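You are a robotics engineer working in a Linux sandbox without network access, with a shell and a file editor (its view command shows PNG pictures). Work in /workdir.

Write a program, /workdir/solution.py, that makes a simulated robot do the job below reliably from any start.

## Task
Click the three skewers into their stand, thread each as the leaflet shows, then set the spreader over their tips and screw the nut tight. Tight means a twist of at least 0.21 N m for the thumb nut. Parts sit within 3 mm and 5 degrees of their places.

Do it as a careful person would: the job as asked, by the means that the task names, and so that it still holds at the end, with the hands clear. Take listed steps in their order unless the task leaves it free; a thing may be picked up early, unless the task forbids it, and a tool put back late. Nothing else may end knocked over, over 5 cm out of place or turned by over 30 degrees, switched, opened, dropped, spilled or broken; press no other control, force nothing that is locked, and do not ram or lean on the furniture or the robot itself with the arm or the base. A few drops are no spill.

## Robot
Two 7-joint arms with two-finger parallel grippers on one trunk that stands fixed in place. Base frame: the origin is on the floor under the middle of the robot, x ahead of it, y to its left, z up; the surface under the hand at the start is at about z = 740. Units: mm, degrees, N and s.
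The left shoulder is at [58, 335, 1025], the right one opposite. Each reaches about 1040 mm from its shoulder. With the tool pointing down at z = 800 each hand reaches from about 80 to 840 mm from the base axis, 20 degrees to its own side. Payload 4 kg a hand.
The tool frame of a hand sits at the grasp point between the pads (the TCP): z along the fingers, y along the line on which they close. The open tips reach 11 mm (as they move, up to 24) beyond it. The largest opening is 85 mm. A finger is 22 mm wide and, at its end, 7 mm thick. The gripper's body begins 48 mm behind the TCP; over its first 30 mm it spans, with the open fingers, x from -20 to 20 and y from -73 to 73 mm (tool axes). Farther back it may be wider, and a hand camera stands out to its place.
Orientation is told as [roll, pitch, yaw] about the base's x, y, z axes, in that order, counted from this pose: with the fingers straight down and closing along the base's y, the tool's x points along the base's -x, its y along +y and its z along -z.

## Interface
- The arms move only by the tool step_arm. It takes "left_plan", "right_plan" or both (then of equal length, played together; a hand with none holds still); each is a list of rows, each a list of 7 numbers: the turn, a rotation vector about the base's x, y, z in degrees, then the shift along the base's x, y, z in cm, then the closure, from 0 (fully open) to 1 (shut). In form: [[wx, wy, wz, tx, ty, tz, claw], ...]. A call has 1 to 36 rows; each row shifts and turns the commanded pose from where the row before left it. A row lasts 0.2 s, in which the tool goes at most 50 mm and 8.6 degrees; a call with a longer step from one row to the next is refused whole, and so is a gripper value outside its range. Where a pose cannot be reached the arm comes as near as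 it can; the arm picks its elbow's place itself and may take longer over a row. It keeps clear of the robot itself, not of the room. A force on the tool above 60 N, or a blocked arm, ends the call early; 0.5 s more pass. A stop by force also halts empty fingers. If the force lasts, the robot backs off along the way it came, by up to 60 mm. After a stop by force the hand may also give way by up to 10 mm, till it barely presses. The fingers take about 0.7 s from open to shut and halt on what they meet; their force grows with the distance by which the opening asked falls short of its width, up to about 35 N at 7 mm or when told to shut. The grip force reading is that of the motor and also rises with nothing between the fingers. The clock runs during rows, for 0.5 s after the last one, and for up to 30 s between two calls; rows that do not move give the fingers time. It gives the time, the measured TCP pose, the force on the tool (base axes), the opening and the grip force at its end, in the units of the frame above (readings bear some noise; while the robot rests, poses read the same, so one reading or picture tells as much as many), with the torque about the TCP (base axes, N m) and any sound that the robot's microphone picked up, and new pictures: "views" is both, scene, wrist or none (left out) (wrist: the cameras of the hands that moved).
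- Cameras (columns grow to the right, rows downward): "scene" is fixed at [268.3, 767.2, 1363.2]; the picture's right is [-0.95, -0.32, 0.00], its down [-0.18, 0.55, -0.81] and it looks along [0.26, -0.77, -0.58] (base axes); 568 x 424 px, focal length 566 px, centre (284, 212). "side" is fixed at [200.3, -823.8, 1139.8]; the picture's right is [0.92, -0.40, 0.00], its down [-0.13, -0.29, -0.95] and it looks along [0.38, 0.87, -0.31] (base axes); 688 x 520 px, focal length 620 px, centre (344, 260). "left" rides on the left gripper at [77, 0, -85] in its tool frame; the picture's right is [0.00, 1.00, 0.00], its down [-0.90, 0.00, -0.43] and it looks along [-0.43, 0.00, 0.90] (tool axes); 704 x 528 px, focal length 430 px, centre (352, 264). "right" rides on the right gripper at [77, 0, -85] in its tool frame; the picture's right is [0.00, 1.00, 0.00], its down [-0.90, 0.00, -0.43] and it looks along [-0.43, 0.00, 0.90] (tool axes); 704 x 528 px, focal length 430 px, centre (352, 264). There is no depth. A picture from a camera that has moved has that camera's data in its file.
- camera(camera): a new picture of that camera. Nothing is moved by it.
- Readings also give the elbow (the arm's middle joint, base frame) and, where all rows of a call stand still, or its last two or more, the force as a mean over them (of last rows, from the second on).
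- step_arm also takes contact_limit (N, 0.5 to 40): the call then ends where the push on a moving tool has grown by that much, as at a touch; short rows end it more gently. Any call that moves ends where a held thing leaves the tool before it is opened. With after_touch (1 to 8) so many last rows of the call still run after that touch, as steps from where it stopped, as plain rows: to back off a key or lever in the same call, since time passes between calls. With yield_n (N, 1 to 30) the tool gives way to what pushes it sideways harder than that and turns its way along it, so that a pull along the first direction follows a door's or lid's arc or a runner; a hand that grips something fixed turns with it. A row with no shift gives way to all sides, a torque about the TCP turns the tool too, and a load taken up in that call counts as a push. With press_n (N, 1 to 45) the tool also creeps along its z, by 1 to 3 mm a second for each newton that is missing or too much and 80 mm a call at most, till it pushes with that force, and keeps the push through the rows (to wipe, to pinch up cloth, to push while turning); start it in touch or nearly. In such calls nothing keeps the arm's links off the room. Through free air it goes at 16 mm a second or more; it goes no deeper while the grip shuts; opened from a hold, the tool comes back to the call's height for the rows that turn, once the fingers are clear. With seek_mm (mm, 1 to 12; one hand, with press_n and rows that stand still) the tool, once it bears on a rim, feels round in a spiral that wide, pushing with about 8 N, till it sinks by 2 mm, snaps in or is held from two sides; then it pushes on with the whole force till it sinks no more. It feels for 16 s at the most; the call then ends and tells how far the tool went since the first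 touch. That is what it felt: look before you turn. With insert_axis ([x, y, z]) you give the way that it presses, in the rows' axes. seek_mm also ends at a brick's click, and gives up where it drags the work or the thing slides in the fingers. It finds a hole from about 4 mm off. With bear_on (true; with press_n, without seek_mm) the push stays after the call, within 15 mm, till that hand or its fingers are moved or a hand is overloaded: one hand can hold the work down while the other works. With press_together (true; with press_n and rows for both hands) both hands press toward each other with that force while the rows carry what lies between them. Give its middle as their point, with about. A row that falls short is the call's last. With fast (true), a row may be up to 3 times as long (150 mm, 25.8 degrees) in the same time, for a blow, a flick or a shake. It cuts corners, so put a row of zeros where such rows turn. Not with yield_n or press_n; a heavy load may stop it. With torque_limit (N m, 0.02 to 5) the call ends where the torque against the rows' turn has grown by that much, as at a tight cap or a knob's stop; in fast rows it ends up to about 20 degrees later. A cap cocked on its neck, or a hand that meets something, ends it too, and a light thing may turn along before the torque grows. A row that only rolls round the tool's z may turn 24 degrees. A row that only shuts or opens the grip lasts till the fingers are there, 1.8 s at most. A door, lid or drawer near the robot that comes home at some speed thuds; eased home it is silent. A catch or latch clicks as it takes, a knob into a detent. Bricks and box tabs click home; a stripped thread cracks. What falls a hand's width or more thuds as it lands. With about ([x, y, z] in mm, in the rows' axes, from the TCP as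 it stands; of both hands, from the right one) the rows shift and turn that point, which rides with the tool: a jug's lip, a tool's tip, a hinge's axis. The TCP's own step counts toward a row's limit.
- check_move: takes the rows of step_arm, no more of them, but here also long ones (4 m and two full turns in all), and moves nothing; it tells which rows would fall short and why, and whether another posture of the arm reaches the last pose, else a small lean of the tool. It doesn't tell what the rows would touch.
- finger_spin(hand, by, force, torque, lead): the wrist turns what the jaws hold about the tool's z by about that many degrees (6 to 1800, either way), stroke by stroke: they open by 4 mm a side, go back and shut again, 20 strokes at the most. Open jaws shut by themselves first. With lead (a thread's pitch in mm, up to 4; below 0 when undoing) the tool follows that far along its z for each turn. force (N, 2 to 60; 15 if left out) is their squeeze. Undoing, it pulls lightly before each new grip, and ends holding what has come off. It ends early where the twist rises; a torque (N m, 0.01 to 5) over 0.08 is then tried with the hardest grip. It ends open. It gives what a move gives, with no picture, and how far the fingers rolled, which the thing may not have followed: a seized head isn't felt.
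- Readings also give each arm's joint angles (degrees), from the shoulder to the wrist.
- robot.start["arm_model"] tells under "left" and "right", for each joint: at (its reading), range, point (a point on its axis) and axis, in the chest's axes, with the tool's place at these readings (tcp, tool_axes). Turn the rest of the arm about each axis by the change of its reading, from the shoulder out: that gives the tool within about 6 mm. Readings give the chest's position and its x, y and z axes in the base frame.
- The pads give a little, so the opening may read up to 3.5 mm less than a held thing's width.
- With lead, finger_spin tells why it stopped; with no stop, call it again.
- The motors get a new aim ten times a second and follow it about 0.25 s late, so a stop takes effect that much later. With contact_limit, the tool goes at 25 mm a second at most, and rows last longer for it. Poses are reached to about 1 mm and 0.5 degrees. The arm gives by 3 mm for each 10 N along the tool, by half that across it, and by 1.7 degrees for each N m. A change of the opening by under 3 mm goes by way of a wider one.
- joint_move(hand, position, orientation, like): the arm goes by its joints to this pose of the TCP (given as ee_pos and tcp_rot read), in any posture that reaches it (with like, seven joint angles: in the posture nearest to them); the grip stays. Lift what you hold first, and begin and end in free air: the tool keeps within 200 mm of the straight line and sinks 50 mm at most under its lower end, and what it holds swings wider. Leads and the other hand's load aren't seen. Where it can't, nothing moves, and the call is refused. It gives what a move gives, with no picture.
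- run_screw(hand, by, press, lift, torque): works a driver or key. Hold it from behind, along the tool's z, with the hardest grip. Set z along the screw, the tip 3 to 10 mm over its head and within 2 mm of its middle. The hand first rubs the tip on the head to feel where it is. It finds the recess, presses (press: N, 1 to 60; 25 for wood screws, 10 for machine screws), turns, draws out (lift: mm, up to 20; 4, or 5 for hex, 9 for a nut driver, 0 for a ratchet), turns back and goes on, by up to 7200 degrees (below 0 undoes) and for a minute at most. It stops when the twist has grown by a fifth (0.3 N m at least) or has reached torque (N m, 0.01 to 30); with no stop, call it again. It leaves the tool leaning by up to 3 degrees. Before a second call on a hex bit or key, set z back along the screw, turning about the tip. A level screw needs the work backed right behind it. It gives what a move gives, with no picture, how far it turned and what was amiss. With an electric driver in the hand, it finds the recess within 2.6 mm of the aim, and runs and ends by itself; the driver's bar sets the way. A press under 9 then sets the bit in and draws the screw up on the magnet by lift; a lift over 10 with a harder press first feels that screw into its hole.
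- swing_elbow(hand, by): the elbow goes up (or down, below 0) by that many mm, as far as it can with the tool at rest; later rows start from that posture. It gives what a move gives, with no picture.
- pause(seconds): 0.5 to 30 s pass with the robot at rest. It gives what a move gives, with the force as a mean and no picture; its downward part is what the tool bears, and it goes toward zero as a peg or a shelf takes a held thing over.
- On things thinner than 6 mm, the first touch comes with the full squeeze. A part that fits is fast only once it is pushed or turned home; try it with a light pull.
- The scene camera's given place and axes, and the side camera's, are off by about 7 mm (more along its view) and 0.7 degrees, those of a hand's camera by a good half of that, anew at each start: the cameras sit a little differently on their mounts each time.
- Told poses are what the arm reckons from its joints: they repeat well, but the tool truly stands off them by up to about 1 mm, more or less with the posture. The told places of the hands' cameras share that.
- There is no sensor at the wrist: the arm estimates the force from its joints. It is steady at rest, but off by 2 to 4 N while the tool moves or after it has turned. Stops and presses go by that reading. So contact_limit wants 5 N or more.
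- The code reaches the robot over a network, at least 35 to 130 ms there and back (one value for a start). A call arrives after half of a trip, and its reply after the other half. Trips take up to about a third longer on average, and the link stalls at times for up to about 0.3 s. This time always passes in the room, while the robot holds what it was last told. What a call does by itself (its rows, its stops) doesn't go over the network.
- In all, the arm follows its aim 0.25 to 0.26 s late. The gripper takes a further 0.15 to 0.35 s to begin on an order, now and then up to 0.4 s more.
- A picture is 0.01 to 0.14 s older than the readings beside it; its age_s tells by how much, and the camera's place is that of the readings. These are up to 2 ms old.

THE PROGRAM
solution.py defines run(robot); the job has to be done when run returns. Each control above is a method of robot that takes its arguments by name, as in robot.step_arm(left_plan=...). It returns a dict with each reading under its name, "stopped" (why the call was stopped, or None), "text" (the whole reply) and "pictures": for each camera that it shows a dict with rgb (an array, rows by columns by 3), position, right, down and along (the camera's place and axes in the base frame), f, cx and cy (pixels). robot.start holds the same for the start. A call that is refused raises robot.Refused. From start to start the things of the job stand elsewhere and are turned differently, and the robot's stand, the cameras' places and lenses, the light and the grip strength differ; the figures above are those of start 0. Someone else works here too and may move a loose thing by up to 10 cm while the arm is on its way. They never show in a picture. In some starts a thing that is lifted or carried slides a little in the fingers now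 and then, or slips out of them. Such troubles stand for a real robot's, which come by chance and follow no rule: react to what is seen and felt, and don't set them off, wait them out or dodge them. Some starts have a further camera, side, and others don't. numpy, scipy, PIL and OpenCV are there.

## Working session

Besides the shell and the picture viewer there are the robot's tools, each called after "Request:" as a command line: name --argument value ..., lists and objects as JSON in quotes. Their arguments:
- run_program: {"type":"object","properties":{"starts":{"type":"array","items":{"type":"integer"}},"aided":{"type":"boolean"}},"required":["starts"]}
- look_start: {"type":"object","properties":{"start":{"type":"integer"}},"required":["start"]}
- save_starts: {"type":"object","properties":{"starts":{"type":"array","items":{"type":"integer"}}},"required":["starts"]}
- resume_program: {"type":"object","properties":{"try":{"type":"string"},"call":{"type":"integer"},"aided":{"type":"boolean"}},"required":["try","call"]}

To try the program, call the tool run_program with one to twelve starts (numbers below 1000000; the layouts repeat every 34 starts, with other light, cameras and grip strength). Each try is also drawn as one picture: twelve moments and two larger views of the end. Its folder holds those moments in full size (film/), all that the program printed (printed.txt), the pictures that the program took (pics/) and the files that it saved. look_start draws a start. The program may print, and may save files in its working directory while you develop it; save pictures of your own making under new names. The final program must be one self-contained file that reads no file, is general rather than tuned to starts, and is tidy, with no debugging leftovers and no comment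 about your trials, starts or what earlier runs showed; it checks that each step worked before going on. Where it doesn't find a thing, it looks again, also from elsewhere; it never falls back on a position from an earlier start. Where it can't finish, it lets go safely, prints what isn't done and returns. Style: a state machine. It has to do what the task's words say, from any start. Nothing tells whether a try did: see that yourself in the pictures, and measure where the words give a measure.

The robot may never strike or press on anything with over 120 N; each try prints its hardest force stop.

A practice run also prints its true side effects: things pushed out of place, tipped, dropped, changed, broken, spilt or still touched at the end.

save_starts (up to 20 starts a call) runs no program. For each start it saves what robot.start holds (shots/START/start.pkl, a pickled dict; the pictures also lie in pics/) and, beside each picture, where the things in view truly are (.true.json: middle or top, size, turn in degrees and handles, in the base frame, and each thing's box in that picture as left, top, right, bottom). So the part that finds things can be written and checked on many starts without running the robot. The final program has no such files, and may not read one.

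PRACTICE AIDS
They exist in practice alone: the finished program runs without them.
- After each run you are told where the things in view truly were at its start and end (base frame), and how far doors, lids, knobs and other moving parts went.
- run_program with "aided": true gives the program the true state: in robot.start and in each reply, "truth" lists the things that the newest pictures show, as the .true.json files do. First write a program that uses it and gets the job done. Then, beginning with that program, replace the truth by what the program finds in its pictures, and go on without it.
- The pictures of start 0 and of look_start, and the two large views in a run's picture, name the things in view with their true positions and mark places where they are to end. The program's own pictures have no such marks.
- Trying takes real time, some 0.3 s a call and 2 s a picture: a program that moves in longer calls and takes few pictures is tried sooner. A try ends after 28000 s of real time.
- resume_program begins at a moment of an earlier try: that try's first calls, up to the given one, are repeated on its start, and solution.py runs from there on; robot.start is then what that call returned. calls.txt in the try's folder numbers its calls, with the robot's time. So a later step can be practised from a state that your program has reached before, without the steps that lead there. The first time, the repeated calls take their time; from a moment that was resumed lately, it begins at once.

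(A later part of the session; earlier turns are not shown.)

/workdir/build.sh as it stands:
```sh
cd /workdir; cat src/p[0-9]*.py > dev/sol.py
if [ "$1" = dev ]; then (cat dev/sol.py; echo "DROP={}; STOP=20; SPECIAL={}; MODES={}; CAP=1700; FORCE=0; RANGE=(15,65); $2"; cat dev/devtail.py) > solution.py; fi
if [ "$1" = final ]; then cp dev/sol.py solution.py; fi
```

```bash
cd /workdir; cat src/p5.py src/p6.py
```

```text
# ---------------------------------------------------------------- the arms

HOME = np.array([480.0, 430.0, 1010.0])    # of the left hand; the right one's lies opposite
EASY_POSTURE = [-13, 19, 0, 90, 0, 71, 13]    # joint angles at home, with the elbow straight up


class Setback(Exception):
    """A step did not work."""


class Arm:
    """One arm with its gripper and its camera."""

    def __init__(self, robot, side):
        self.robot, self.side = robot, side
        self.note(robot.start)
        self.aim = self.tool
        self.asked_opening = min(self.opening, OPEN)
        self.load, self.hold = None, None    # the kind of part held, and the tool's pose in its frame
        picture = robot.start["pictures"][side]
        axes = Rotation.from_matrix(np.column_stack([picture[key] for key in ("right", "down", "along")]))
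        self.camera = Camera(self.tool.inverse() @ Frame(axes.as_matrix(), picture["position"]))

    def note(self, reply):
        self.reply = reply
        turned = Rotation.from_euler("xyz", reply[self.side + "_tcp_rot"], degrees=True).as_matrix()
        self.tool = Frame(turned @ np.diag([-1.0, 1.0, -1.0]), reply[self.side + "_ee_pos"])
        self.opening, self.squeeze = reply[self.side + "_opening"], reply[self.side + "_gripper_force"]
        self.joints = reply[self.side + "_joint angles"]

    @property
    def held(self):
        return Thing(self.load, self.tool @ self.hold.inverse())

    def grips(self, width):
        return 0.7 * width < self.opening < width + 5

    def heard(self, sound):
        return sound in str(self.reply.get("heard"))

    def play(self, steps, **options):
        """Runs rows of turns and shifts. Tells whether the call was stopped."""
        rows = [[*map(float, step), float(1 - self.asked_opening / OPEN)] for step in steps]
        self.note(self.robot.step_arm(**{self.side + "_plan": rows}, **options))
        if self.reply["stopped"] or "press_n" in options:
            self.aim = self.tool
        if self.load and self.opening < 2.5:
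            name, self.load = self.load.name, None
            raise Setback(f"the {name} left the fingers")
        return bool(self.reply["stopped"])

    def rest(self, rows=3, **options):
        self.play(np.zeros((rows, 6)), **options)

    def set_opening(self, opening):
        self.asked_opening = opening
        self.rest(1)

    def let_go(self):
        width, self.load = self.load.width, None
        self.set_opening(max(width, self.opening) + RELEASE)

    def look(self):
        self.rest(views="wrist")
        self.aim = self.tool
        return View(self.reply["pictures"][self.side], self.camera, self.tool, self.opening)

    def coordinates(self, tool, twist=0.0):
        """Place, tilt and heading of a pose, the heading wound to about this twist of the wrist."""
        tilt = swing(-UP, tool.axis)
        expected = azimuth(wrist_offset(self.side, tool)) + twist
        return np.r_[tool.p, rotvec_of(tilt), expected + wrap(azimuth(tilt.T @ tool.R[:, 0]) - expected)]

    def steps_to(self, goals, stride):
        roll, bend, spin = self.joints[4:]
        twist = -SIDES[self.side] * (spin + roll * np.cos(np.radians(bend)))
        stations = [self.coordinates(self.aim, twist)] + [self.coordinates(goal) for goal in goals]
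        poses = [self.aim]
        for a, b in zip(stations, stations[1:]):
            turning = np.linalg.norm((b - a)[3:6]) + abs(b[6] - a[6])
            count = int(max(np.linalg.norm((b - a)[:3]) / stride, turning / 8) + 0.999)
            poses += [within_reach(self.side, Frame(turn(c[3:6]) @ attitude(c[6], 0), c[:3]))
                      for c in np.linspace(a, b, count + 1)[1:]]
        self.aim = poses[-1]
        return [np.r_[rotvec_of(b.R @ a.R.T), (b.p - a.p) / 10] for a, b in zip(poses, poses[1:])]

    def move(self, *goals, stride=38):
        """Goes through free air by way of these poses."""
        for way in (goals, goals[-1:]):
            steps = self.steps_to(way, stride)
            for first in range(0, len(steps), 36):
                if self.play(steps[first:first + 36]):
                    raise Setback(f"the {self.side} arm was stopped: {self.reply['stopped']}")
            if np.linalg.norm(self.aim.p - self.tool.p) < 8 and turn_between(self.aim, self.tool) < 4:
                return
            self.rest(5)
            self.aim = self.tool
        raise Setback(f"the {self.side} arm fell short")

    def there_and_back(self, way):
        """Follows these poses as far as it gets, and retraces them."""
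        self.play(self.steps_to(way, 8)[:33] + [np.zeros(6)] * 3)
        reached = np.argmin([turn_between(pose, self.tool) + np.linalg.norm(pose.p - self.tool.p) for pose in way])
        self.move(*way[reached::-1], stride=8)

    def lower(self, goal):
        """Goes slowly to a pose and stops at a touch. Gives the distance that was left."""
        self.play(self.steps_to([goal], 5)[:36], contact_limit=8)
        return self.tool.p[2] - goal.p[2]

    def feel_in(self):
        """Presses down lightly and feels round for a hole."""
        self.rest(5, press_n=10, seek_mm=4, insert_axis=[0, 0, -1])

    def aloft(self, tool):
        """The pose at the height at which hand and load just pass over everything."""
        lowest = tool(hand_points(0))[:, 2].min()
        if self.load:
            slip = 30 if self.load is SKEWER else 0
            lowest = min(lowest, (tool @ self.hold.inverse())(self.load.shape)[:, 2].min() - slip)
        return tool + UP * (ALOFT - lowest)

    def raised(self, tool):
        return max(tool, self.aloft(tool), key=lambda pose: pose.p[2])

    def travel(self, goal):
        self.move(self.raised(self.aim), self.raised(goal), goal)

    def park(self):
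        """Goes home, and there unwinds the elbow if it has wandered."""
        home = Frame(attitude(0, 0), HOME * [1, SIDES[self.side], 1])
        if apart(home.p, self.aim.p) < 10 and turn_between(home, self.aim) < 5:
            return
        try:
            self.travel(home)
        finally:
            if not self.load and self.tool.p[2] > ALOFT + 80 and abs(self.joints[2]) > 20:
                self.unwind(home)

    def unwind(self, home):
        with contextlib.suppress(self.robot.Refused):
            self.note(self.robot.joint_move(hand=self.side, position=home.p.tolist(), orientation=[0, 0, 180], like=EASY_POSTURE))
            self.aim = self.tool


# ---------------------------------------------------------------- the job

# Rounds of looking over the table: the cameras' places ahead, and to each hand's own side.
ROUNDS = (((340, 510, 680), 210), ((380, 560, 720), 50), ((330, 520, 710), 430))
MOST_SETBACKS = 30
WORKPLACE = 520    # parts are looked for within this distance of the stand
STEEPEST_LOOK = 45    # a hand that leans more than this does not see the stand beneath it
TWISTS = (0.24, 0.3)    # N m asked of the nut, by a weak grip and by a strong one
PITCH = 1.25


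class Job:
    """The state machine. Each state is a method that returns the next one."""

    def __init__(self, robot):
        self.robot = robot
        self.arms = {side: Arm(robot, side) for side in SIDES}
        self.arm = self.arms["left"]
        self.scene = self.grasp = self.placing = self.tipping = self.overview = None
        self.rounds = self.setbacks = 0
        self.visits = collections.Counter()    # how often each state was entered for the present step
        self.tried = []    # the grasps made for the present step
        self.leads = []    # where a fallen skewer may lie
        self.twist = min(TWISTS)
        self.fastened = False    # whether its skewer has clicked, or its nut has stood the twist

    def run(self):
        state = self.survey
        while state:
            self.visits[state] += 1
            try:
                state = state() if self.visits[state] <= 25 and self.setbacks <= MOST_SETBACKS else self.give_up()
            except (Setback, self.robot.Refused) as trouble:
                print(f"Setback: {trouble}.")
                self.setbacks += 1
                for arm in self.arms.values():
                    arm.aim = arm.tool
                state = self.recover

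    # ---- helpers

    @property
    def step(self):
        return STEPS[len(self.scene.done)]

    @property
    def seat(self):
        return self.scene.stand @ self.step.seat

    @property
    def other_arm(self):
        return next(arm for arm in self.arms.values() if arm is not self.arm)

    def use(self, side):
        """Makes one arm the working one and gets the other out of its way."""
        self.arm = self.arms[side]
        self.other_arm.park()
        if abs(self.arm.joints[2]) > 70:
            self.arm.park()
        return self.arm

    def park(self):
        self.other_arm.park()
        self.arm.park()

    def look_round(self):
        """Each free hand's views of the table, from other places each time."""
        ahead, aside = ROUNDS[self.rounds % len(ROUNDS)]
        self.rounds += 1
        self.park()
        views = collections.defaultdict(list)
        for arm in (arm for arm in self.arms.values() if not arm.load):
            arm.asked_opening = OPEN
            for x in ahead:
                arm.travel(looking_at(np.array([x, aside * SIDES[arm.side] - 20, TABLE]), 440))
                views[arm.side].append(arm.look())
            arm.park()
        return views

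    def looks_from_side(self, point, bearing):
        """The other hand's views of a point over the stand, one after the other."""
        scene, arm = self.scene, self.other_arm
        rods = [*scene.stand(SOCKETS[:len(scene.done)]), *(t.pose.p for t in scene.things() if t.kind is SKEWER)]
        arm.asked_opening = OPEN
        for vantage in plan_vantages(arm.side, point, bearing, scene.stand.p, rods):
            arm.travel(vantage)
            yield arm.look()

    def plan_fitting(self, side, hold, relief, like=None, inertia=0.0):
        """Where the tool puts a part so held on the stand."""
        kind, seat = self.step.kind, self.seat
        if kind is NUT and (hold.lean > 2.5 or apart(hold.p, (0, 0)) > 2):
            return Plan()
        leeway = TABLE + SKEWER_TIP - 20 - seat.p[2] if kind in LAYERS else 4
        return plan_placing(side, kind, hold, seat, leeway, relief, like, inertia)

    def plan_taking(self, things, inertia):
        """The best grasp of any of these parts, with an eye to fitting it afterwards; failing that, a makeshift."""
        scene, kind, known = self.scene, self.step.kind, {}
        relief = Relief(scene)
        spots = free_spots(scene, relief, kind)

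        def way_there(side, tool):
            repeats = sum((apart(tool.p, old.p) < 25) * (1 + 2 * (abs(wrap(tool.yaw - old.yaw, 180)) < 20))
                          for old in self.tried)
            change = turn_between(tool, self.arm.tool) / 90 if side == self.arm.side else 1
            return repeats + inertia * change

        def way_on(side, hold):
            key = side, round(hold.p[2], 1), round(hold.R[2, 0], 2), round(hold.yaw) % (kind.period or 1)
            if key not in known:
                known[key] = self.plan_fitting(side, hold, relief).cost
                if known[key] == np.inf:
                    known[key] = 6 + (0 if kind is SKEWER else plan_setting_down(side, kind, hold, relief, spots).cost)
            return known[key]

        plans = [plan_grasp(thing, grasps(thing), Relief(scene, but=thing), way_there, way_on) for thing in things]
        if kind is not SKEWER and all(plan.cost > PINCH_COST for plan in plans):
            plans += [plan_grasp(thing, pinches(thing), Relief(scene, but=thing), way_there) for thing in things]
        if kind is not SKEWER and all(plan.cost > SHOVE_COST for plan in plans):
            plans += [plan_shove(thing, scene, way_there) for thing in things]
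        return min(plans, key=lambda plan: plan.cost, default=Plan())

    def above(self, plan, opening, gap):
        """A plan's pose, raised by a gap over its part and till the hand with this opening is well clear."""
        lift = Relief(self.scene, but=plan.thing).lift(plan.tool(hand_points(opening)), roomy=True)
        return plan.tool + UP * max(plan.thing.rise + gap, lift + 8)

    def wanted(self, near=None):
        """The loose parts that would do for the present step."""
        return [thing for thing in self.scene.things()
                if thing.kind is self.step.kind and (near is None or apart(thing.pose.p, near.pose.p) < 12)]

    def has_fished_out(self, thing):
        """Whether the fingers have hold of a part that fell into the dish, in whatever way, and of nothing else."""
        return (thing.kind is not SKEWER and self.scene.in_dish(thing) and self.arm.opening > 6
                and Relief(self.scene, but=thing).lift(self.arm.tool(hand_points(6)) + UP * 4) < 0)

    def left_lying(self, thing):
        if self.scene.holes_of(thing):
            self.scene.full_holes |= self.scene.holes_of(thing)
        elif thing.kind is SKEWER:
            self.leads = [thing.pose]
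        else:
            self.scene.loose.append(Thing(thing.kind, Frame(levelled(thing.pose), thing.pose.p), 0.7))
        return self.choose

    def step_done(self, pose):
        self.scene.done.append(Step(self.step.kind, upright(self.step.seat.p, pose.yaw), self.step.socket))
        self.visits.clear()
        self.tried, self.leads, self.rounds, self.placing, self.fastened = [], [], 0, None, False
        return self.choose if len(self.scene.done) < len(STEPS) else self.finish

    # ---- states

    def survey(self):
        """Calibrates the hand cameras and finds the stand and all loose parts."""
        if self.rounds > len(ROUNDS):
            return self.give_up
        by_side = self.look_round()
        if not all([calibrate(self.arms[side].camera, views) for side, views in by_side.items()]):
            return self.survey
        views = sum(by_side.values(), [])
        found = find_stand(views, [])
        if not found:
            return self.survey
        stand = upright(at_height(found.pose.p, TABLE), wrap(found.pose.yaw, 120))
        self.scene = Scene(Terrain(views, stand.p), stand)
        self.scene.review(views, within(stand.p, WORKPLACE))
        return self.choose

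    def search(self):
        """Looks over the whole table again."""
        if self.rounds >= 4 * len(ROUNDS):
            return self.give_up
        scene, views = self.scene, sum(self.look_round().values(), [])
        any(map(scene.track_stand, sorted(views, key=lambda view: apart(view.eye, scene.stand.p))[:3]))
        scene.terrain.foreign &= Terrain(views, scene.stand.p).foreign
        scene.review(views, within(scene.stand.p, WORKPLACE))
        if self.arm.load:
            patience = 4 if self.arm.load is SKEWER else 2
            return self.carry if self.visits[self.search] % patience else self.set_down
        if self.step.kind is SKEWER:
            self.leads = scene.stray_skewers(views)
        return self.choose

    def study(self):
        """Measures a fallen skewer from straight above and from both sides."""
        lead = self.leads.pop(0)
        side, tools = plan_study(lead, Relief(self.scene))
        arm, views = self.use(side), []
        arm.asked_opening = OPEN
        for tool in tools:
            arm.travel(tool)
            views.append(arm.look().hide(*self.scene.assembly()))
        pose = measure_fallen(views, lead, self.scene.terrain)
        self.grasp = self.plan_taking([Thing(SKEWER, pose)] if pose else [], 0.2)
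        if not self.grasp.tool:
            return self.choose
        self.grasp.tool += UP * -2
        return self.take

    def choose(self):
        """Picks the part to fetch next, and the means."""
        if self.leads:
            return self.study
        plans, tippings = [self.plan_taking(self.wanted(), 0.2)], self.visits[self.tip]
        if self.step.kind in LAYERS and tippings < 4:
            plans += [plan_tipping(thing, self.scene.stand, TIPPING_COST + thing.doubt + 8 * tippings)
                      for thing in self.wanted() if self.scene.in_dish(thing)]
        self.grasp = min(plans, key=lambda plan: plan.cost)
        return self.tip if self.grasp.tipping else self.approach if self.grasp.tool else self.search

    def approach(self):
        """Looks at the chosen part from above and aside; it may have been moved meanwhile."""
        arm, grasp = self.use(self.grasp.side), self.grasp
        asides = [arm.aloft(grasp.tool + way * grasp.tool.R[:, 1]) for way in (-60, 60)]
        arm.asked_opening = OPEN
        arm.travel(min(asides, key=lambda tool: strain(arm.side, tool)))
        self.overview = arm.look()
        if grasp.thing.kind is not SKEWER and apart(grasp.thing.pose.p, self.scene.stand.p) < 110:
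            self.scene.track_stand(self.overview)
        self.scene.review([self.overview], within(grasp.thing.pose.p, 150))
        return self.close_in if self.wanted(near=grasp.thing) else self.choose

    def close_in(self):
        """Measures the part from just above it and settles the grasp."""
        arm, planned = self.arm, self.grasp
        thing = self.wanted(near=planned.thing)[0]
        arm.asked_opening = max(planned.opening, 60)
        arm.travel(self.above(planned, arm.asked_opening, 40))
        subject = thing if thing in self.scene.loose else self.scene.block
        pose = measure([self.overview, arm.look().hide(*self.scene.assembly())], subject, self.scene.terrain)
        if not pose:
            raise Setback(f"the {subject.kind.name} is not where it was seen")
        subject.pose = pose
        self.grasp = self.plan_taking(self.wanted(near=thing), 1.5)
        if not self.grasp.tool:
            return self.choose
        as_planned = self.grasp.side == arm.side and turn_between(self.grasp.tool, planned.tool) < 35
        return self.take if as_planned or self.visits[self.close_in] > 3 else self.approach

    def take(self):
        arm, grasp, thing = self.use(self.grasp.side), self.grasp, self.grasp.thing
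        self.tried.append(grasp.tool)
        above = self.above(grasp, grasp.opening, 22)
        arm.asked_opening = grasp.opening
        if apart(above.p, arm.aim.p) < 30 and turn_between(above, arm.aim) < 35 and arm.aim.p[2] > above.p[2] - 10:
            arm.move(Frame(above.R, at_height(above.p, arm.aim.p[2])), above)
        else:
            arm.travel(above)
        if arm.lower(grasp.tool) > 4:
            raise Setback(f"the fingers met something above the {thing.kind.name}")
        if grasp.shove is not None:
            return self.shove
        arm.set_opening(0)
        as_planned = arm.grips(grasp.width) and arm.tool.p[2] < grasp.tool.p[2] + 4.5
        got_hold = as_planned or self.has_fished_out(thing)
        if got_hold or thing.kind is SKEWER:
            self.scene.remove(thing)
        if not got_hold:
            arm.set_opening(grasp.opening)
            raise Setback(f"the fingers did not get hold of the {thing.kind.name}")
        arm.load, arm.hold = thing.kind, grasp.hold
        arm.move(arm.aim + UP * 36, stride=12)
        return self.carry if as_planned and not grasp.makeshift else self.set_down

    def shove(self):
        """Moves a cramped part into the open with the fingertips."""
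        arm, plan = self.arm, self.grasp
        options = dict(press_n=8, insert_axis=[0, 0, -1]) if plan.by_hole else dict(contact_limit=8)
        arm.play([np.zeros(6)] * 4 + arm.steps_to([arm.aim + plan.shove], 3), **options)
        arm.move(arm.aim + unit(plan.shove) * -2, stride=2)
        arm.move(arm.raised(arm.aim), stride=20)
        self.scene.remove(plan.thing)
        return self.left_lying(Thing(plan.thing.kind, plan.thing.pose + 0.8 * plan.shove))

    def tip(self):
        """Tips the stand a little, so that a part that fell into its dish slides out from under the others."""
        scene, plan = self.scene, self.grasp
        arm = self.use(plan.side)
        arm.asked_opening = plan.opening
        arm.travel(scene.stand @ plan.tipping[0] + UP * 100)
        if not scene.track_stand(arm.look()):
            raise Setback("the stand is not in sight")
        way = [scene.stand @ tool for tool in plan.tipping]
        arm.move(arm.aloft(way[0]))
        if arm.lower(way[0]) > 4:
            raise Setback("the fingers met something above the post")
        arm.set_opening(0)
        if not arm.grips(POST_WIDTH):
            raise Setback("the fingers did not get hold of the post")
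        arm.there_and_back(way)
        arm.set_opening(plan.opening)
        arm.move(way[0] + UP * 100)
        scene.track_stand(arm.look())
        scene.remove(plan.thing)
        return self.left_lying(Thing(plan.thing.kind, plan.thing.pose + plan.shove))

    def carry(self):
        """Brings the held part high over its place, with the hand's camera facing the stand."""
        arm = self.arm
        easy = Frame(attitude(-25 * SIDES[arm.side], 25), self.seat.p)
        like, inertia = (easy, 2) if arm.load is SKEWER else (arm.tool, 0.1)
        self.placing = self.plan_fitting(arm.side, arm.hold, Relief(self.scene), like, inertia)
        if not self.placing.tool or not arm.grips(arm.load.width):
            return self.set_down
        arm.travel(arm.aloft(self.placing.tool if self.placing.tool.lean < STEEPEST_LOOK else easy))
        return self.align

    def align(self):
        """Measures the held part and the stand in one picture, and brings the one over the other."""
        arm, kind, view = self.arm, self.step.kind, self.arm.look()
        if kind is not SKEWER:
            pose = measure_held(view, arm.held)
            if not pose or not arm.grips(kind.width):
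                return self.set_down
            arm.hold = pose.inverse() @ arm.tool
        if not self.scene.track_stand(view.hide(*arm.held.convex_parts)):
            raise Setback("the stand is not in sight")
        before = self.placing.tool
        self.placing = self.plan_fitting(arm.side, arm.hold, Relief(self.scene), before, 5)
        if not self.placing.tool:
            return self.set_down
        arm.travel(arm.aloft(self.placing.tool))
        if apart(self.placing.tool.p, before.p) > 3 + self.visits[self.align] and self.placing.tool.lean < STEEPEST_LOOK:
            return self.align
        return {SKEWER: self.click_in, SPREADER: self.set_spreader, NUT: self.start_nut}.get(kind, self.thread)

    def click_in(self):
        """Sets the skewer plumb over its socket, as the other hand sees it, and pushes it home."""
        arm = self.arm
        if arm.lower(self.placing.tool + UP * 90) > 5:
            raise Setback("the skewer met something above its socket")
        bearing = azimuth(arm.tool.R[:, 1]) + (-30, 0, 30)[self.visits[self.click_in] % 3]
        views = list(self.looks_from_side(at_height(self.seat.p, TABLE + 110), bearing))
        pose = measure_skewer(views, self.scene, arm.held.pose, arm.tool)
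        if pose:
            arm.hold = pose.inverse() @ arm.tool
        home = upright(self.seat.p, arm.held.pose.yaw) @ arm.hold
        arm.move(home + UP * 70)
        arm.lower(home + UP * -12)
        if not arm.heard("snap"):
            arm.feel_in()
        if not arm.heard("snap"):
            raise Setback("the skewer did not click in")
        self.fastened = True
        arm.let_go()
        return self.check

    def thread(self):
        arm = self.arm
        arm.lower(self.placing.tool)
        if arm.held.pose.p[2] > TABLE + SKEWER_TIP - 14:
            raise Setback(f"the {arm.load.name} did not go onto its skewer")
        arm.let_go()
        return self.check

    def set_spreader(self):
        arm = self.arm
        if arm.lower(self.placing.tool + UP * -4) > 6.5:
            arm.feel_in()
        if arm.held.pose.p[2] > self.seat.p[2] + 3:
            raise Setback("the spreader did not go over the tips")
        arm.let_go()
        return self.check

    def start_nut(self):
        arm = self.arm
        arm.travel(arm.aloft(self.placing.tool))
        arm.lower(self.placing.tool + UP * 2)
        if arm.load and abs(arm.held.pose.p[2] - NUT.height / 2 - TABLE - STUD_TOP) > 6:
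            raise Setback("the nut did not come to rest on the stud")
        arm.load, self.twist = None, float(np.interp(arm.squeeze, (22, 30), TWISTS))
        return self.tighten

    def tighten(self):
        """Screws the nut on until it stands the asked twist without turning."""
        arm = self.arm
        arm.note(self.robot.finger_spin(hand=arm.side, by=1080, lead=PITCH, torque=self.twist))
        arm.aim, arm.asked_opening = arm.tool, arm.opening
        self.fastened = "torque" in str(arm.reply["stopped"]) and abs(float(arm.reply["fingers rolled"])) < 20
        if not self.fastened and self.visits[self.tighten] % 8 == 0:
            raise Setback("the nut does not get tight")
        return self.check if self.fastened else self.tighten

    def check(self):
        """Draws the hand off and looks whether the part sits in its place."""
        arm, kind = self.arm, self.step.kind
        arm.move(arm.raised(arm.aim + UP * 30))
        arm.asked_opening = OPEN
        if kind in (SPREADER, NUT):
            return self.inspect
        pose = find_seated((self.other_arm if kind is SKEWER else arm).look(), self.scene, self.step)
        return self.step_done(pose) if pose else self.inspect

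    def inspect(self):
        """Looks at the part's place from the side. A part that slipped may have landed there, too."""
        kind = self.step.kind
        self.arm.park()
        views = self.looks_from_side(self.seat.p, 60 * SIDES[self.arm.side])
        sightings = (find_seated(view, self.scene, self.step) for view in views)
        pose = next(filter(None, sightings), None)
        if not pose:
            self.placing, self.fastened = None, False
            return self.search
        if kind in LAYERS or (self.fastened or kind is SPREADER) and self.step.is_met_by(pose):
            return self.step_done(pose)
        self.other_arm.park()
        if kind is NUT:
            self.arm.asked_opening = NUT.width + 20
            return self.start_nut
        self.grasp = self.plan_taking([Thing(kind, self.scene.stand @ pose)], 0)
        return self.take if self.grasp.tool else self.give_up

    def set_down(self):
        """Puts the held part on a free spot, or else back where it was, to take it afresh."""
        arm, scene = self.use(self.arm.side), self.scene
        relief = Relief(scene)
        spots = free_spots(scene, relief, arm.load)
        tool = plan_setting_down(arm.side, arm.load, arm.hold, relief, spots).tool or self.grasp.tool
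        arm.travel(tool + UP * 60)
        arm.lower(tool)
        thing, self.placing = arm.held, None
        arm.let_go()
        arm.move(arm.raised(arm.aim))
        return self.left_lying(thing)

    def recover(self):
        """Backs off upward after a setback and looks afresh."""
        arm = self.arm
        if not arm.load and arm.opening > arm.asked_opening + 2:
            arm.set_opening(min(arm.opening + RELEASE, OPEN))
        arm.move(arm.raised(arm.aim), stride=20)
        if not self.scene:
            return self.survey
        if self.grasp and self.grasp.tool and self.grasp.tool not in self.tried:
            self.tried.append(self.grasp.tool)
        return self.inspect if self.placing and self.placing.tool and not arm.load else self.search

    def give_up(self):
        """Puts down what is held, clears the hands away and tells what is left to do."""
        for action in (self.set_down, self.park) if self.arm.load else (self.park,):
            with contextlib.suppress(Setback, self.robot.Refused):
                action()
        left = collections.Counter(step.kind.name for step in STEPS[len(self.scene.done) if self.scene else 0:])
        print("Not done:", ", ".join(f"{name} ({count})" for name, count in left.items()))

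    def finish(self):
        with contextlib.suppress(Setback, self.robot.Refused):
            self.park()
        print("The skewers are threaded, the spreader is on and the nut is tight.")


def run(robot):
    Job(robot).run()
```

```bash
cd /workdir; cat src/p4.py; sh build.sh final
```

```text
# ---------------------------------------------------------------- planning

UPPER_ARM, FOREARM, HAND, REACH = 421.0, 315.0, 309.0, 728.0
SHOULDER_JOINT = np.array([58.0, 335.0, 1025.0])    # of the left arm
ALOFT = TABLE + STUD_TOP + 15    # hands and their loads travel above this
CAMERA = np.array([77.0, 0.0, -85.0])    # in the tool frame
OPEN = 85.0
PINCH_COST, TIPPING_COST, SHOVE_COST = 12.0, 15.0, 18.0
RELEASE = 10.0    # how much wider than a part the fingers go to let go of it


def wrist_offset(side, tool):
    """From the shoulder to the wrist."""
    return tool.p - HAND * tool.axis - SHOULDER_JOINT * [1, SIDES[side], 1]


def strain(side, tool):
    """How hard a pose is on an arm: 0 is easy, and 1 the most that is asked of it."""
    offset = wrist_offset(side, tool)
    span, hinge = np.linalg.norm(offset), unit(np.cross(UP, offset))
    dip = np.arccos(np.clip((span ** 2 + FOREARM ** 2 - UPPER_ARM ** 2) / (2 * span * FOREARM), -1, 1))
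    forearm = turn(hinge * np.degrees(dip)) @ unit(offset)
    bend = angle_between(forearm, tool.axis)
    droop = 90 - angle_between(np.cross(hinge, forearm), tool.axis)
    twist = angle_between(swing(forearm, tool.axis) @ hinge, -tool.R[:, 1])
    roll = angle_between(np.cross(forearm, tool.axis), -tool.R[:, 1]) * min(bend / 30, 1)
    return max(0, (span - 640) / (REACH - 640), (330 - span) / 80, (bend - 85) / 25, (30 - droop) / 50,
               (twist - 40) / 115, (roll - 90) / 70)


def effort(side, *tools):
    """The cost of these poses: their strain, and how far the wrist crosses over to the other arm's side."""
    worst = max(strain(side, tool) for tool in tools)
    crossing = max(0, -SIDES[side] * tools[0]([0, 0, -HAND])[1])
    return 2.5 * worst ** 2 + crossing / 150 if worst <= 1 else np.inf


def within_reach(side, tool):
    """The pose, drawn level toward the shoulder as far as the arm's length demands."""
    offset = wrist_offset(side, tool)
    room = np.sqrt(REACH ** 2 - offset[2] ** 2) / np.hypot(*offset[:2])
    return tool + at_height(offset, 0) * min(room - 1, 0)


@functools.cache
def hand_points(opening):
    """Points all over the hand, in the tool frame: fingers, palm, knuckles, body, camera and wrist."""
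    boxes = finger_boxes(opening) + [
        ((-20, 20), (-37, 37), (-78, -48)), ((-14, 14), (-69, 69), (-95, -56)),
        ((-45, 45), (-28, 28), (-150, -78)), ((-28, 28), (-45, 45), (-150, -78)),
        ((-58, -45), (-30, 30), (-112, -78)), ((45, 100), (-45, 45), (-112, -80)), ((-48, 48), (-40, 40), (-300, -295))]
    points = []
    for box in boxes:
        ticks = [np.linspace(a, b, int(abs(b - a) / 8) + 2) for a, b in box]
        lattice = np.array(list(itertools.product(*ticks)))
        points.append(lattice[(lattice[..., None] == box).any((1, 2))])
    return np.vstack(points)


class Relief:
    """Heights of all that a hand has to keep off, with a tight margin and with a roomy one."""

    def __init__(self, scene, but=None):
        heights = scene.terrain.heights
        for vertices in scene.solids(but):
            hull = cv2.convexHull(np.int32(np.column_stack(cells(vertices)[::-1])))
            top = float(vertices[:, 2].max() - TABLE)
            heights = np.maximum(heights, cv2.fillConvexPoly(np.zeros_like(heights), hull, top))
        self.tight = np.maximum(cv2.dilate(heights, disc(1.6)), cv2.dilate((heights + 4) * (heights > 112), disc(4.6)))
        self.roomy = cv2.dilate(self.tight, disc(4.6))

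    def lift(self, points, roomy=False):
        """How far the points have to rise to be clear."""
        return float((TABLE + (self.roomy if roomy else self.tight)[cells(points)] - points[:, 2]).max())


def hold_at(kind, heading, tilt, bite, depth=None):
    """The tool's pose in a part's frame. The part's axis runs through the pads, or so deep under their ends."""
    tip, R = fingertip(kind.width), attitude(heading, tilt)
    ahead, down = toward(heading) @ R * np.copysign(1, tilt), -UP @ R
    foremost, lowest = (7 * abs(way[0]) + (tip - 4) * way[2] + 4 for way in (ahead, down))
    place = foremost - depth if depth else ahead @ [np.clip((16 if kind is SHRIMP else 10) * down[0], -5, 5), 0, tip - 6]
    return Frame(R, -R @ (place * ahead + (lowest - bite) * down))


def skewer_holds():
    """A skewer that lies down may only be reached near an end, and by the very edge of the pads."""
    for heading, tilt, bite in itertools.product(range(0, 360, 15), range(-150, 151, 10), range(-40, 71, 10)):
        risks = {None: 0} if abs(tilt) < 45 else {11: 0, 6: 1, 3.2: 2, 1.8: 5}
        for depth, risk in risks.items():
            yield risk + abs(bite) ** 0.5 / 3 + min(((tilt - 15) / 30) ** 2, 2), hold_at(SKEWER, heading, tilt, bite, depth)


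def piece_holds(kind):
    """Squares turn true as the fingers close. Leaning pads ride up on a shrimp's flanks."""
    for heading, tilt, (rank, bite) in itertools.product(range(0, 360, 15), range(-60, 61, 10), enumerate(kind.bites)):
        if kind is SHRIMP:
            cost = abs(wrap(heading - 90, 180)) ** 0.5 / 2.5 + min(((tilt - 4) / 9) ** 2, 4 + abs(tilt) / 20)
        else:
            cost = abs(wrap(heading, 90)) / 6 * (kind.period == 90) + min(((tilt - 15) / 30) ** 2, abs(tilt) / 10)
        yield cost + rank, hold_at(kind, heading, tilt, bite)


@functools.cache
def holds(kind):
    """Ways to take a part, cheapest first, as (cost, the tool's pose in the part's frame)."""
    return sorted(skewer_holds() if kind is SKEWER else piece_holds(kind), key=lambda way: way[0])


def stances(thing):
    """The poses that describe a part equally well and whose z could end upward."""
    pose, flip = thing.pose, Frame(turn([0, 180, 0]), np.zeros(3))
    if not thing.kind.period:
        pose = Frame(swing(UP, pose.axis) @ turn(UP * azimuth(pose.axis) * (pose.lean > 5)), pose.p)
    if thing.kind not in LAYERS:
        return [pose]
    return [stance for stance in (pose, pose @ flip) if stance.axis[2] > -0.3]


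def grasps(thing):
    """The proper ways to take a part, cheapest first, as (cost, width, the part's stance, hold)."""
    return ((cost, thing.kind.width, stance, hold) for (cost, hold), stance in itertools.product(holds(thing.kind), stances(thing)))


def face_of(points, angle):
    """The points on which a pad can bear from this azimuth: all of a flat side, or just the crown of a round one."""
    height = points @ toward(angle)
    side, crown = (points[height > height.max() - depth] for depth in (1, 0.15))
    return side if np.ptp(side @ toward(angle + 90)) > 15 else crown


def pinches(thing):
    """Makeshift ways to take a cramped or tumbled part: wherever the pads meet two opposite sides of it."""
    ways, poses = [], stances(thing)
    handles, widest = (SPREADER_ARMS, 12) if thing.kind is SPREADER else ([thing.kind.shape], OPEN)
    for points, heading in itertools.product(map(thing.pose, handles), range(0, 360, 15)):
        across = (points - points.mean(0)) @ toward(heading + 90)
        middle = upright(points.mean(0) + toward(heading + 90) * (across.max() + across.min()) / 2)
        faces = face_of(points, heading - 90), face_of(points, heading + 90)
        wobble = np.ptp(across) - np.ptp(points @ toward(heading + np.arange(60, 121, 10)).T, axis=0).min()
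        tilts = range(-60, 61, 15) if np.ptp(across) < widest else ()
        for tilt, bite, depth in itertools.product(tilts, (6, 4, 2, -5), (None, 3, -5) if wobble < 2 else (None,)):
            tool = middle @ hold_at(thing.kind, heading, tilt, bite, depth)
            on_pads = [face[(abs(face - [0, 0, 5]) < [8, OPEN, 15]).all(1)] for face in map(tool.inverse(), faces)]
            if all(map(len, on_pads)):
                skew = angle_between(on_pads[0].mean(0) - on_pads[1].mean(0), [0, 1, 0])
                stance = min(poses, key=lambda pose: pose.axis @ tool.axis)
                steepness = max(angle_between(stance.axis, -tool.axis) - 60, 0)
                cost = PINCH_COST + (skew / 10) ** 2 + (17 - bite - (depth or 11)) / 7 + steepness / 10 + abs(tilt) / 60
                ways.append((cost + wobble, round(np.ptp(across)), stance, stance.inverse() @ tool))
    return sorted(ways, key=lambda way: way[0])


@dataclass
class Plan:
    cost: float = np.inf
    tool: Frame = None
    side: str = None
    opening: float = None
    thing: Thing = None
    hold: Frame = None
    width: float = None    # between the pads once they have closed
    makeshift: bool = False    # whether the part is only taken to be set down in the open
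    shove: np.ndarray = None    # how far the part is moved along instead of being taken
    by_hole: bool = False    # whether it is moved by its hole rather than from behind
    tipping: list = None    # the hand's poses, in the stand's frame, if it is moved by tipping the stand


def best_opening(thing, width, tool, relief):
    """The cost and the opening with which the fingers come down best on both sides of a part."""
    if tool.axis[2] > -0.4 or relief.lift(tool(hand_points(width))) > 1:
        return np.inf, None
    options, breadth = [(np.inf, None)], width
    if thing.kind in LAYERS:
        breadth = max(breadth, round(np.ptp(thing.vertices @ tool.R[:, 1])))
    for cost, play in ((0, 26), (0.2, 18), (0.7, 12), (1.6, 7)):
        points = tool(hand_points(breadth + play))
        if relief.lift(points) <= 1:
            options.append((cost + np.clip(relief.lift(points, roomy=True) - 1, 0, 3) / 3, breadth + play))
    return min(options)


def plan_grasp(thing, ways, relief, way_there, way_on=None):
    """The best of these ways to take a part, given the costs way_there(side, tool) and way_on(side, hold)."""
    best = Plan()
    for base, width, stance, hold in ways:
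        if base + thing.doubt > best.cost:
            break
        tool = stance @ hold
        squeeze, opening = best_opening(thing, width, tool, relief)
        for side in SIDES if opening else ():
            cost = base + thing.doubt + squeeze + way_there(side, tool)
            if cost < best.cost:
                cost += effort(side, tool, tool + UP * 40)
            if cost < best.cost and way_on:
                cost += way_on(side, hold)
            if cost < best.cost:
                best = Plan(cost, tool, side, opening, thing, hold, width, makeshift=not way_on)
    return best


@functools.cache
def fingertip_pokes():
    """Poses of the closed hand with a corner of its fingertips lowest, and at the origin."""
    corners = np.array(list(itertools.product((-11, 11), (-7.5, 7.5), [fingertip(0)])))
    turns = (attitude(heading, tilt) @ turn(UP * roll)
             for heading, tilt, roll in itertools.product(range(0, 360, 20), (25, 40, 55), range(45, 360, 90)))
    return [Frame(R, -min(corners @ R.T, key=lambda corner: corner[2])) for R in turns]


def plan_shove(thing, scene, way_there):
    """How the closed fingertips push a cramped part, or draw it along by its hole, to where there is more room."""
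    place, best, lengths = thing.pose.p, Plan(), np.arange(0, 28, 3)
    others, everything = Relief(scene, but=thing), Relief(scene)
    level = scene.terrain.ground[cells(place)]
    to_low, to_tall = (ndimage.distance_transform_edt(others.tight < level + step) * CELL for step in (3, 18))
    room = np.minimum(to_low + 24, to_tall).clip(max=55)
    room -= ndimage.distance_transform_edt(room < 31) * CELL
    for way, behind in itertools.product(toward(np.arange(0, 360, 20)), (0, 19, 24, 29, 34)):
        gains = room[cells(place + np.outer(lengths, way))] - room[cells(place)]
        for poke in fingertip_pokes() if gains.max() > 2 else ():
            tool = poke + (place - behind * way + UP * (-2 if behind else thing.rise - 1))
            points = tool(hand_points(0))
            if (everything if behind else others).lift(points) > 1:
                continue
            free = np.cumprod([others.lift(points + length * way) < 2 for length in lengths])
            gain, length = max(zip(gains * free, lengths))
            risk = behind / 50 if behind else 3 * (thing.pose.lean > 30) + max(0, 1 + 2 * way @ unit(at_height(tool.axis, 0)))
            base = SHOVE_COST + thing.doubt + 40 / gain + risk + tool.lean / 40 if gain > 2 else np.inf
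            for side in SIDES if base < best.cost else ():
                cost = base + way_there(side, tool) + effort(side, tool, tool + length * way)
                if cost < best.cost:
                    best = Plan(cost, tool, side, 0, thing, shove=(length + 4) * way, by_hole=not behind)
    return best


def plan_tipping(thing, stand, base):
    """How a hand holds the stand by its post and tips it on its rim, so that a part slides out between two sockets.

    A stand that faces the wrong way for that is lifted and turned first.
    """
    place, best = at_height(stand.inverse()(thing.pose.p), 0), Plan()
    slide = min(-1.25 * SOCKETS - place, key=np.linalg.norm)
    for side, stray, spin, roll in itertools.product(SIDES, (0, -10, 10), range(-90, 91, 15), (-90, 90)):
        downhill = azimuth(slide) + stray
        grip, rim = Frame(attitude(downhill + roll, 0), UP * (SHOULDER - 6)), DISH_RADIUS * toward(downhill + spin)
        turned = upright(np.zeros(3), spin) @ grip
        way = [grip] + [grip + UP * 10, turned + UP * 10] * (spin != 0) + [
            Frame(turn(unit(np.cross(UP, rim)) * slope), rim - UP) @ (turned + -rim) for slope in range(0, 43, 3)]
        cost = base + effort(side, stand @ grip, stand @ turned, stand @ way[-1]) + abs(spin) ** 0.5 / 4 + abs(stray) / 20
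        if cost < best.cost and np.linalg.norm(slide) > 15:
            best = Plan(cost, side=side, opening=POST_WIDTH + 20, thing=thing, shove=stand.R @ slide, tipping=way)
    return best


def plan_placing(side, kind, hold, seat, leeway, relief, like=None, inertia=0.0):
    """The best pose in which to let go of a held part: on its seat, or up to leeway above it.

    inertia is the cost of a quarter turn away from the pose like.
    """
    best = Plan()
    for yaw in range(0, 360, 120 if kind is SPREADER else 15):
        tool = seat @ upright(np.zeros(3), yaw) @ hold
        askew = abs(wrap(yaw, kind.period)) if kind.period else 0
        cost = (askew > 0) + askew / 180 + (inertia * turn_between(tool, like) / 90 if like else 0)
        if cost > best.cost:
            continue
        drop = max(0, *(relief.lift(tool(hand_points(kind.width + play))) - 1 for play in (0, RELEASE)))
        if drop <= leeway:
            tool += UP * drop
            cost += drop / 80 + effort(side, tool, tool + UP * (leeway - drop + 30))
            best = Plan(cost, tool) if cost < best.cost else best
    return best


def free_spots(scene, relief, kind):
    """A few poses on level ground, within easy reach and with room round them, in which a part can be set down."""
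    uneven = cv2.morphologyEx(relief.tight, cv2.MORPH_GRADIENT, disc(3)) > 0
    handy = (within(SHOULDER_JOINT, 650) | within(SHOULDER_JOINT * [1, -1, 1], 650)) & (GRID[..., 0] > 340)
    taken = uneven | scene.terrain.foreign | (relief.tight > BOARD) | within(scene.stand.p, 130)
    room, spots = np.float32(ndimage.distance_transform_edt(~taken) * CELL), []
    if kind is SKEWER:
        rooms = [(swing(UP, -toward(a)), cv2.erode(room, bar(a, SKEWER_LENGTH / 2))) for a in range(-90, 91, 45)]
    else:
        rooms = [(np.eye(3), room - abs(kind.shape[:, :2]).max())]
    for R, play in rooms:
        score = np.where(handy & (play > 14), np.minimum(play, 70) - np.linalg.norm(GRID - [560, 0, TABLE], axis=2) / 12, -np.inf)
        for _ in range(5):
            cell = np.unravel_index(score.argmax(), score.shape)
            if score[cell] > -np.inf:
                spots.append(Frame(R, GRID[cell] + UP * (scene.terrain.ground[cell] - (kind.shape @ R[2]).min())))
            score[within(GRID[cell], 130)] = -np.inf
    return spots


def plan_setting_down(side, kind, hold, relief, spots):
    """Where to put a part down. One that is held too steeply is let go askew, and topples onto its base."""
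    steepness, hinge = angle_between(hold.axis, -UP), unit(np.cross(hold.axis, -UP))
    for excess in [0] if kind is SKEWER else np.unique((steepness - np.array([60.5, 45, 30])).clip(0)):
        R = turn(hinge * excess)
        askew = Frame(R, UP * (kind.shape[:, 2].min() - (kind.shape @ R[2]).min())) @ hold
        plans = (plan_placing(side, kind, askew, spot, 12 if kind is SKEWER or excess else 2, relief) for spot in spots)
        best = min(plans, key=lambda plan: plan.cost, default=Plan())
        if best.tool:
            return Plan(best.cost + excess / 10, best.tool)
    return Plan()


def looking_at(point, distance, tilt=25):
    """The pose in which a hand's camera faces a point. With the usual tilt it looks straight down."""
    R = attitude(0, tilt)
    return Frame(R, point - distance * attitude(0, tilt - 25)[:, 2] - R @ CAMERA)


def plan_study(rod, relief):
    """The side, and three poses abreast, from which a hand's camera sees a lying rod closely."""
    options, sideways = [], toward(azimuth(rod.axis) + 90)
    for side, tilt, distance in itertools.product(SIDES, (25, 10, -5), range(170, 420, 20)):
        tools = [looking_at(rod.p + way * sideways - [30, 0, 0], distance, tilt) for way in (-55, 0, 55)]
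        if all(relief.lift(tool(hand_points(OPEN)), roomy=True) < -45 for tool in tools):
            options.append((effort(side, *tools) + distance / 30 - tilt / 20, side, tools))
    return min(options, key=lambda option: option[0])[1:]


def plan_vantages(side, point, bearing, post, rods):
    """Two poses from which a hand's camera sees a point from the side, about along a bearing and past these rods."""
    options = []
    for heading, squint in itertools.product(np.arange(0, -121, -5) * SIDES[side], (0, -10, 10, -20, 20)):
        R = attitude(heading + squint + 180, -15)
        tool = Frame(R, point - 320 * attitude(heading, 50)[:, 2] - R @ CAMERA)
        in_line = sum(weight * max(0, 1 - abs(np.cross(toward(heading), rod - point)[2]) / 18)
                      for weight, rod in [(12, post), *((2, rod) for rod in rods)] if apart(rod, point) > 20)
        cost = effort(side, tool) / 2 + (wrap(heading - bearing, 180) / 25) ** 2 + in_line + abs(squint) / 30
        options += [(cost, heading, tool)] if cost < np.inf else []
    options.sort(key=lambda option: option[0])
    others = [option for option in options if abs(option[1] - options[0][1]) >= 10]
    return [tool for _, _, tool in options[:1] + others[:1]]
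```

```bash
cd /workdir/dev; cat t80.py; python t80.py 018 376; python t80.py 018 377
```

```text
from rr import *
import re
def vec(s): return np.array([float(x) for x in re.findall(r'-?[\d.]+',s)])
for r in runs(sys.argv[1]):
    if sys.argv[2:] and r.name not in sys.argv[2:]: continue
    print('---',r.name);L=open(r.dir+'/log.txt').read().split('\n');call=0;st=None;out=[];n=0;inside=False;lasttrue=None
    def rel(p): q=st.inverse()(p);return f'r{np.hypot(*q[:2]):.0f}a{azimuth(q):.0f}z{q[2]:.0f}'
    for l in L:
        m=re.match(r'   #(\d+) ',l)
        if m: call=int(m[1]);continue
        m=re.match(r'== (\w+) \[(\d+)',l)
        if m:
            state,n=m[1],int(m[2])
            if (call,state) in r.SNAP: sn=r.SNAP[call,state];st=Frame(*sn['stand'])
            if state=='tip' or inside and state in('shove','set_down','carry'): out.append(state.upper()+f'#{call}')
            if state=='carry' and inside: inside=False;out.append('\n')
        if l.startswith('  stand') and st and n>2:
            ins=[t for t in re.findall(r'(\w+)(\[[^]]*\])([\d.]+)',l) if apart(vec(t[1]),st.p)<85];out.append('S('+' '.join(t[0][:3]+rel(vec(t[1]))+'m'+t[2][1:] for t in ins)+')')
        if l.startswith('  grasp'):
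            m=re.search(r'cost (\S+) .* lean (\S+).* open (\S+) thing (\[[^]]*\]) yaw (\S+) lean (\S+)',l);p=vec(m[4]);inside=apart(p,st.p)<85
            if inside:
                T=[t for k in range(call+1) for t in r.REC[k][2].get('truth') or [] if STEPS[n].kind.name in t['name'] and apart(t['centre'],st.p)<85 and t['centre'][2]<772][-1:]
                tr=''.join(rel(t['centre'])+f"l{t['tilt']}" for t in T)
                if tr!=lasttrue: out.append('TRUE:'+STEPS[n].kind.name[:3]+tr);lasttrue=tr
                out.append(f"{state[0]}#{call}:{rel(p)}l{float(m[6]):.0f}c{float(m[1]):.0f}" if state=='take' else 'a')
        if 'SETBACK' in l and inside: out.append('!'+l[15:40].split(' ',1)[-1][:12]+f'#{call}')
    print(*out)
--- 376
S() S(onir30a94z21m.89) TIP#179 TRUE:pep a a t#199:r65a69z14l0c3 CARRY#203 
 S(onir67a176z14m.98) a t#227:r65a175z14l0c6 CARRY#231 

--- 377
S(tomr25a-94z19m.80) TIP#157 TRUE:pep a a t#174:r67a-55z20l0c1 CARRY#178 
 S(tomr25a54z23m.80) TIP#198 a t#212:r68a61z20l0c4 CARRY#216 
```

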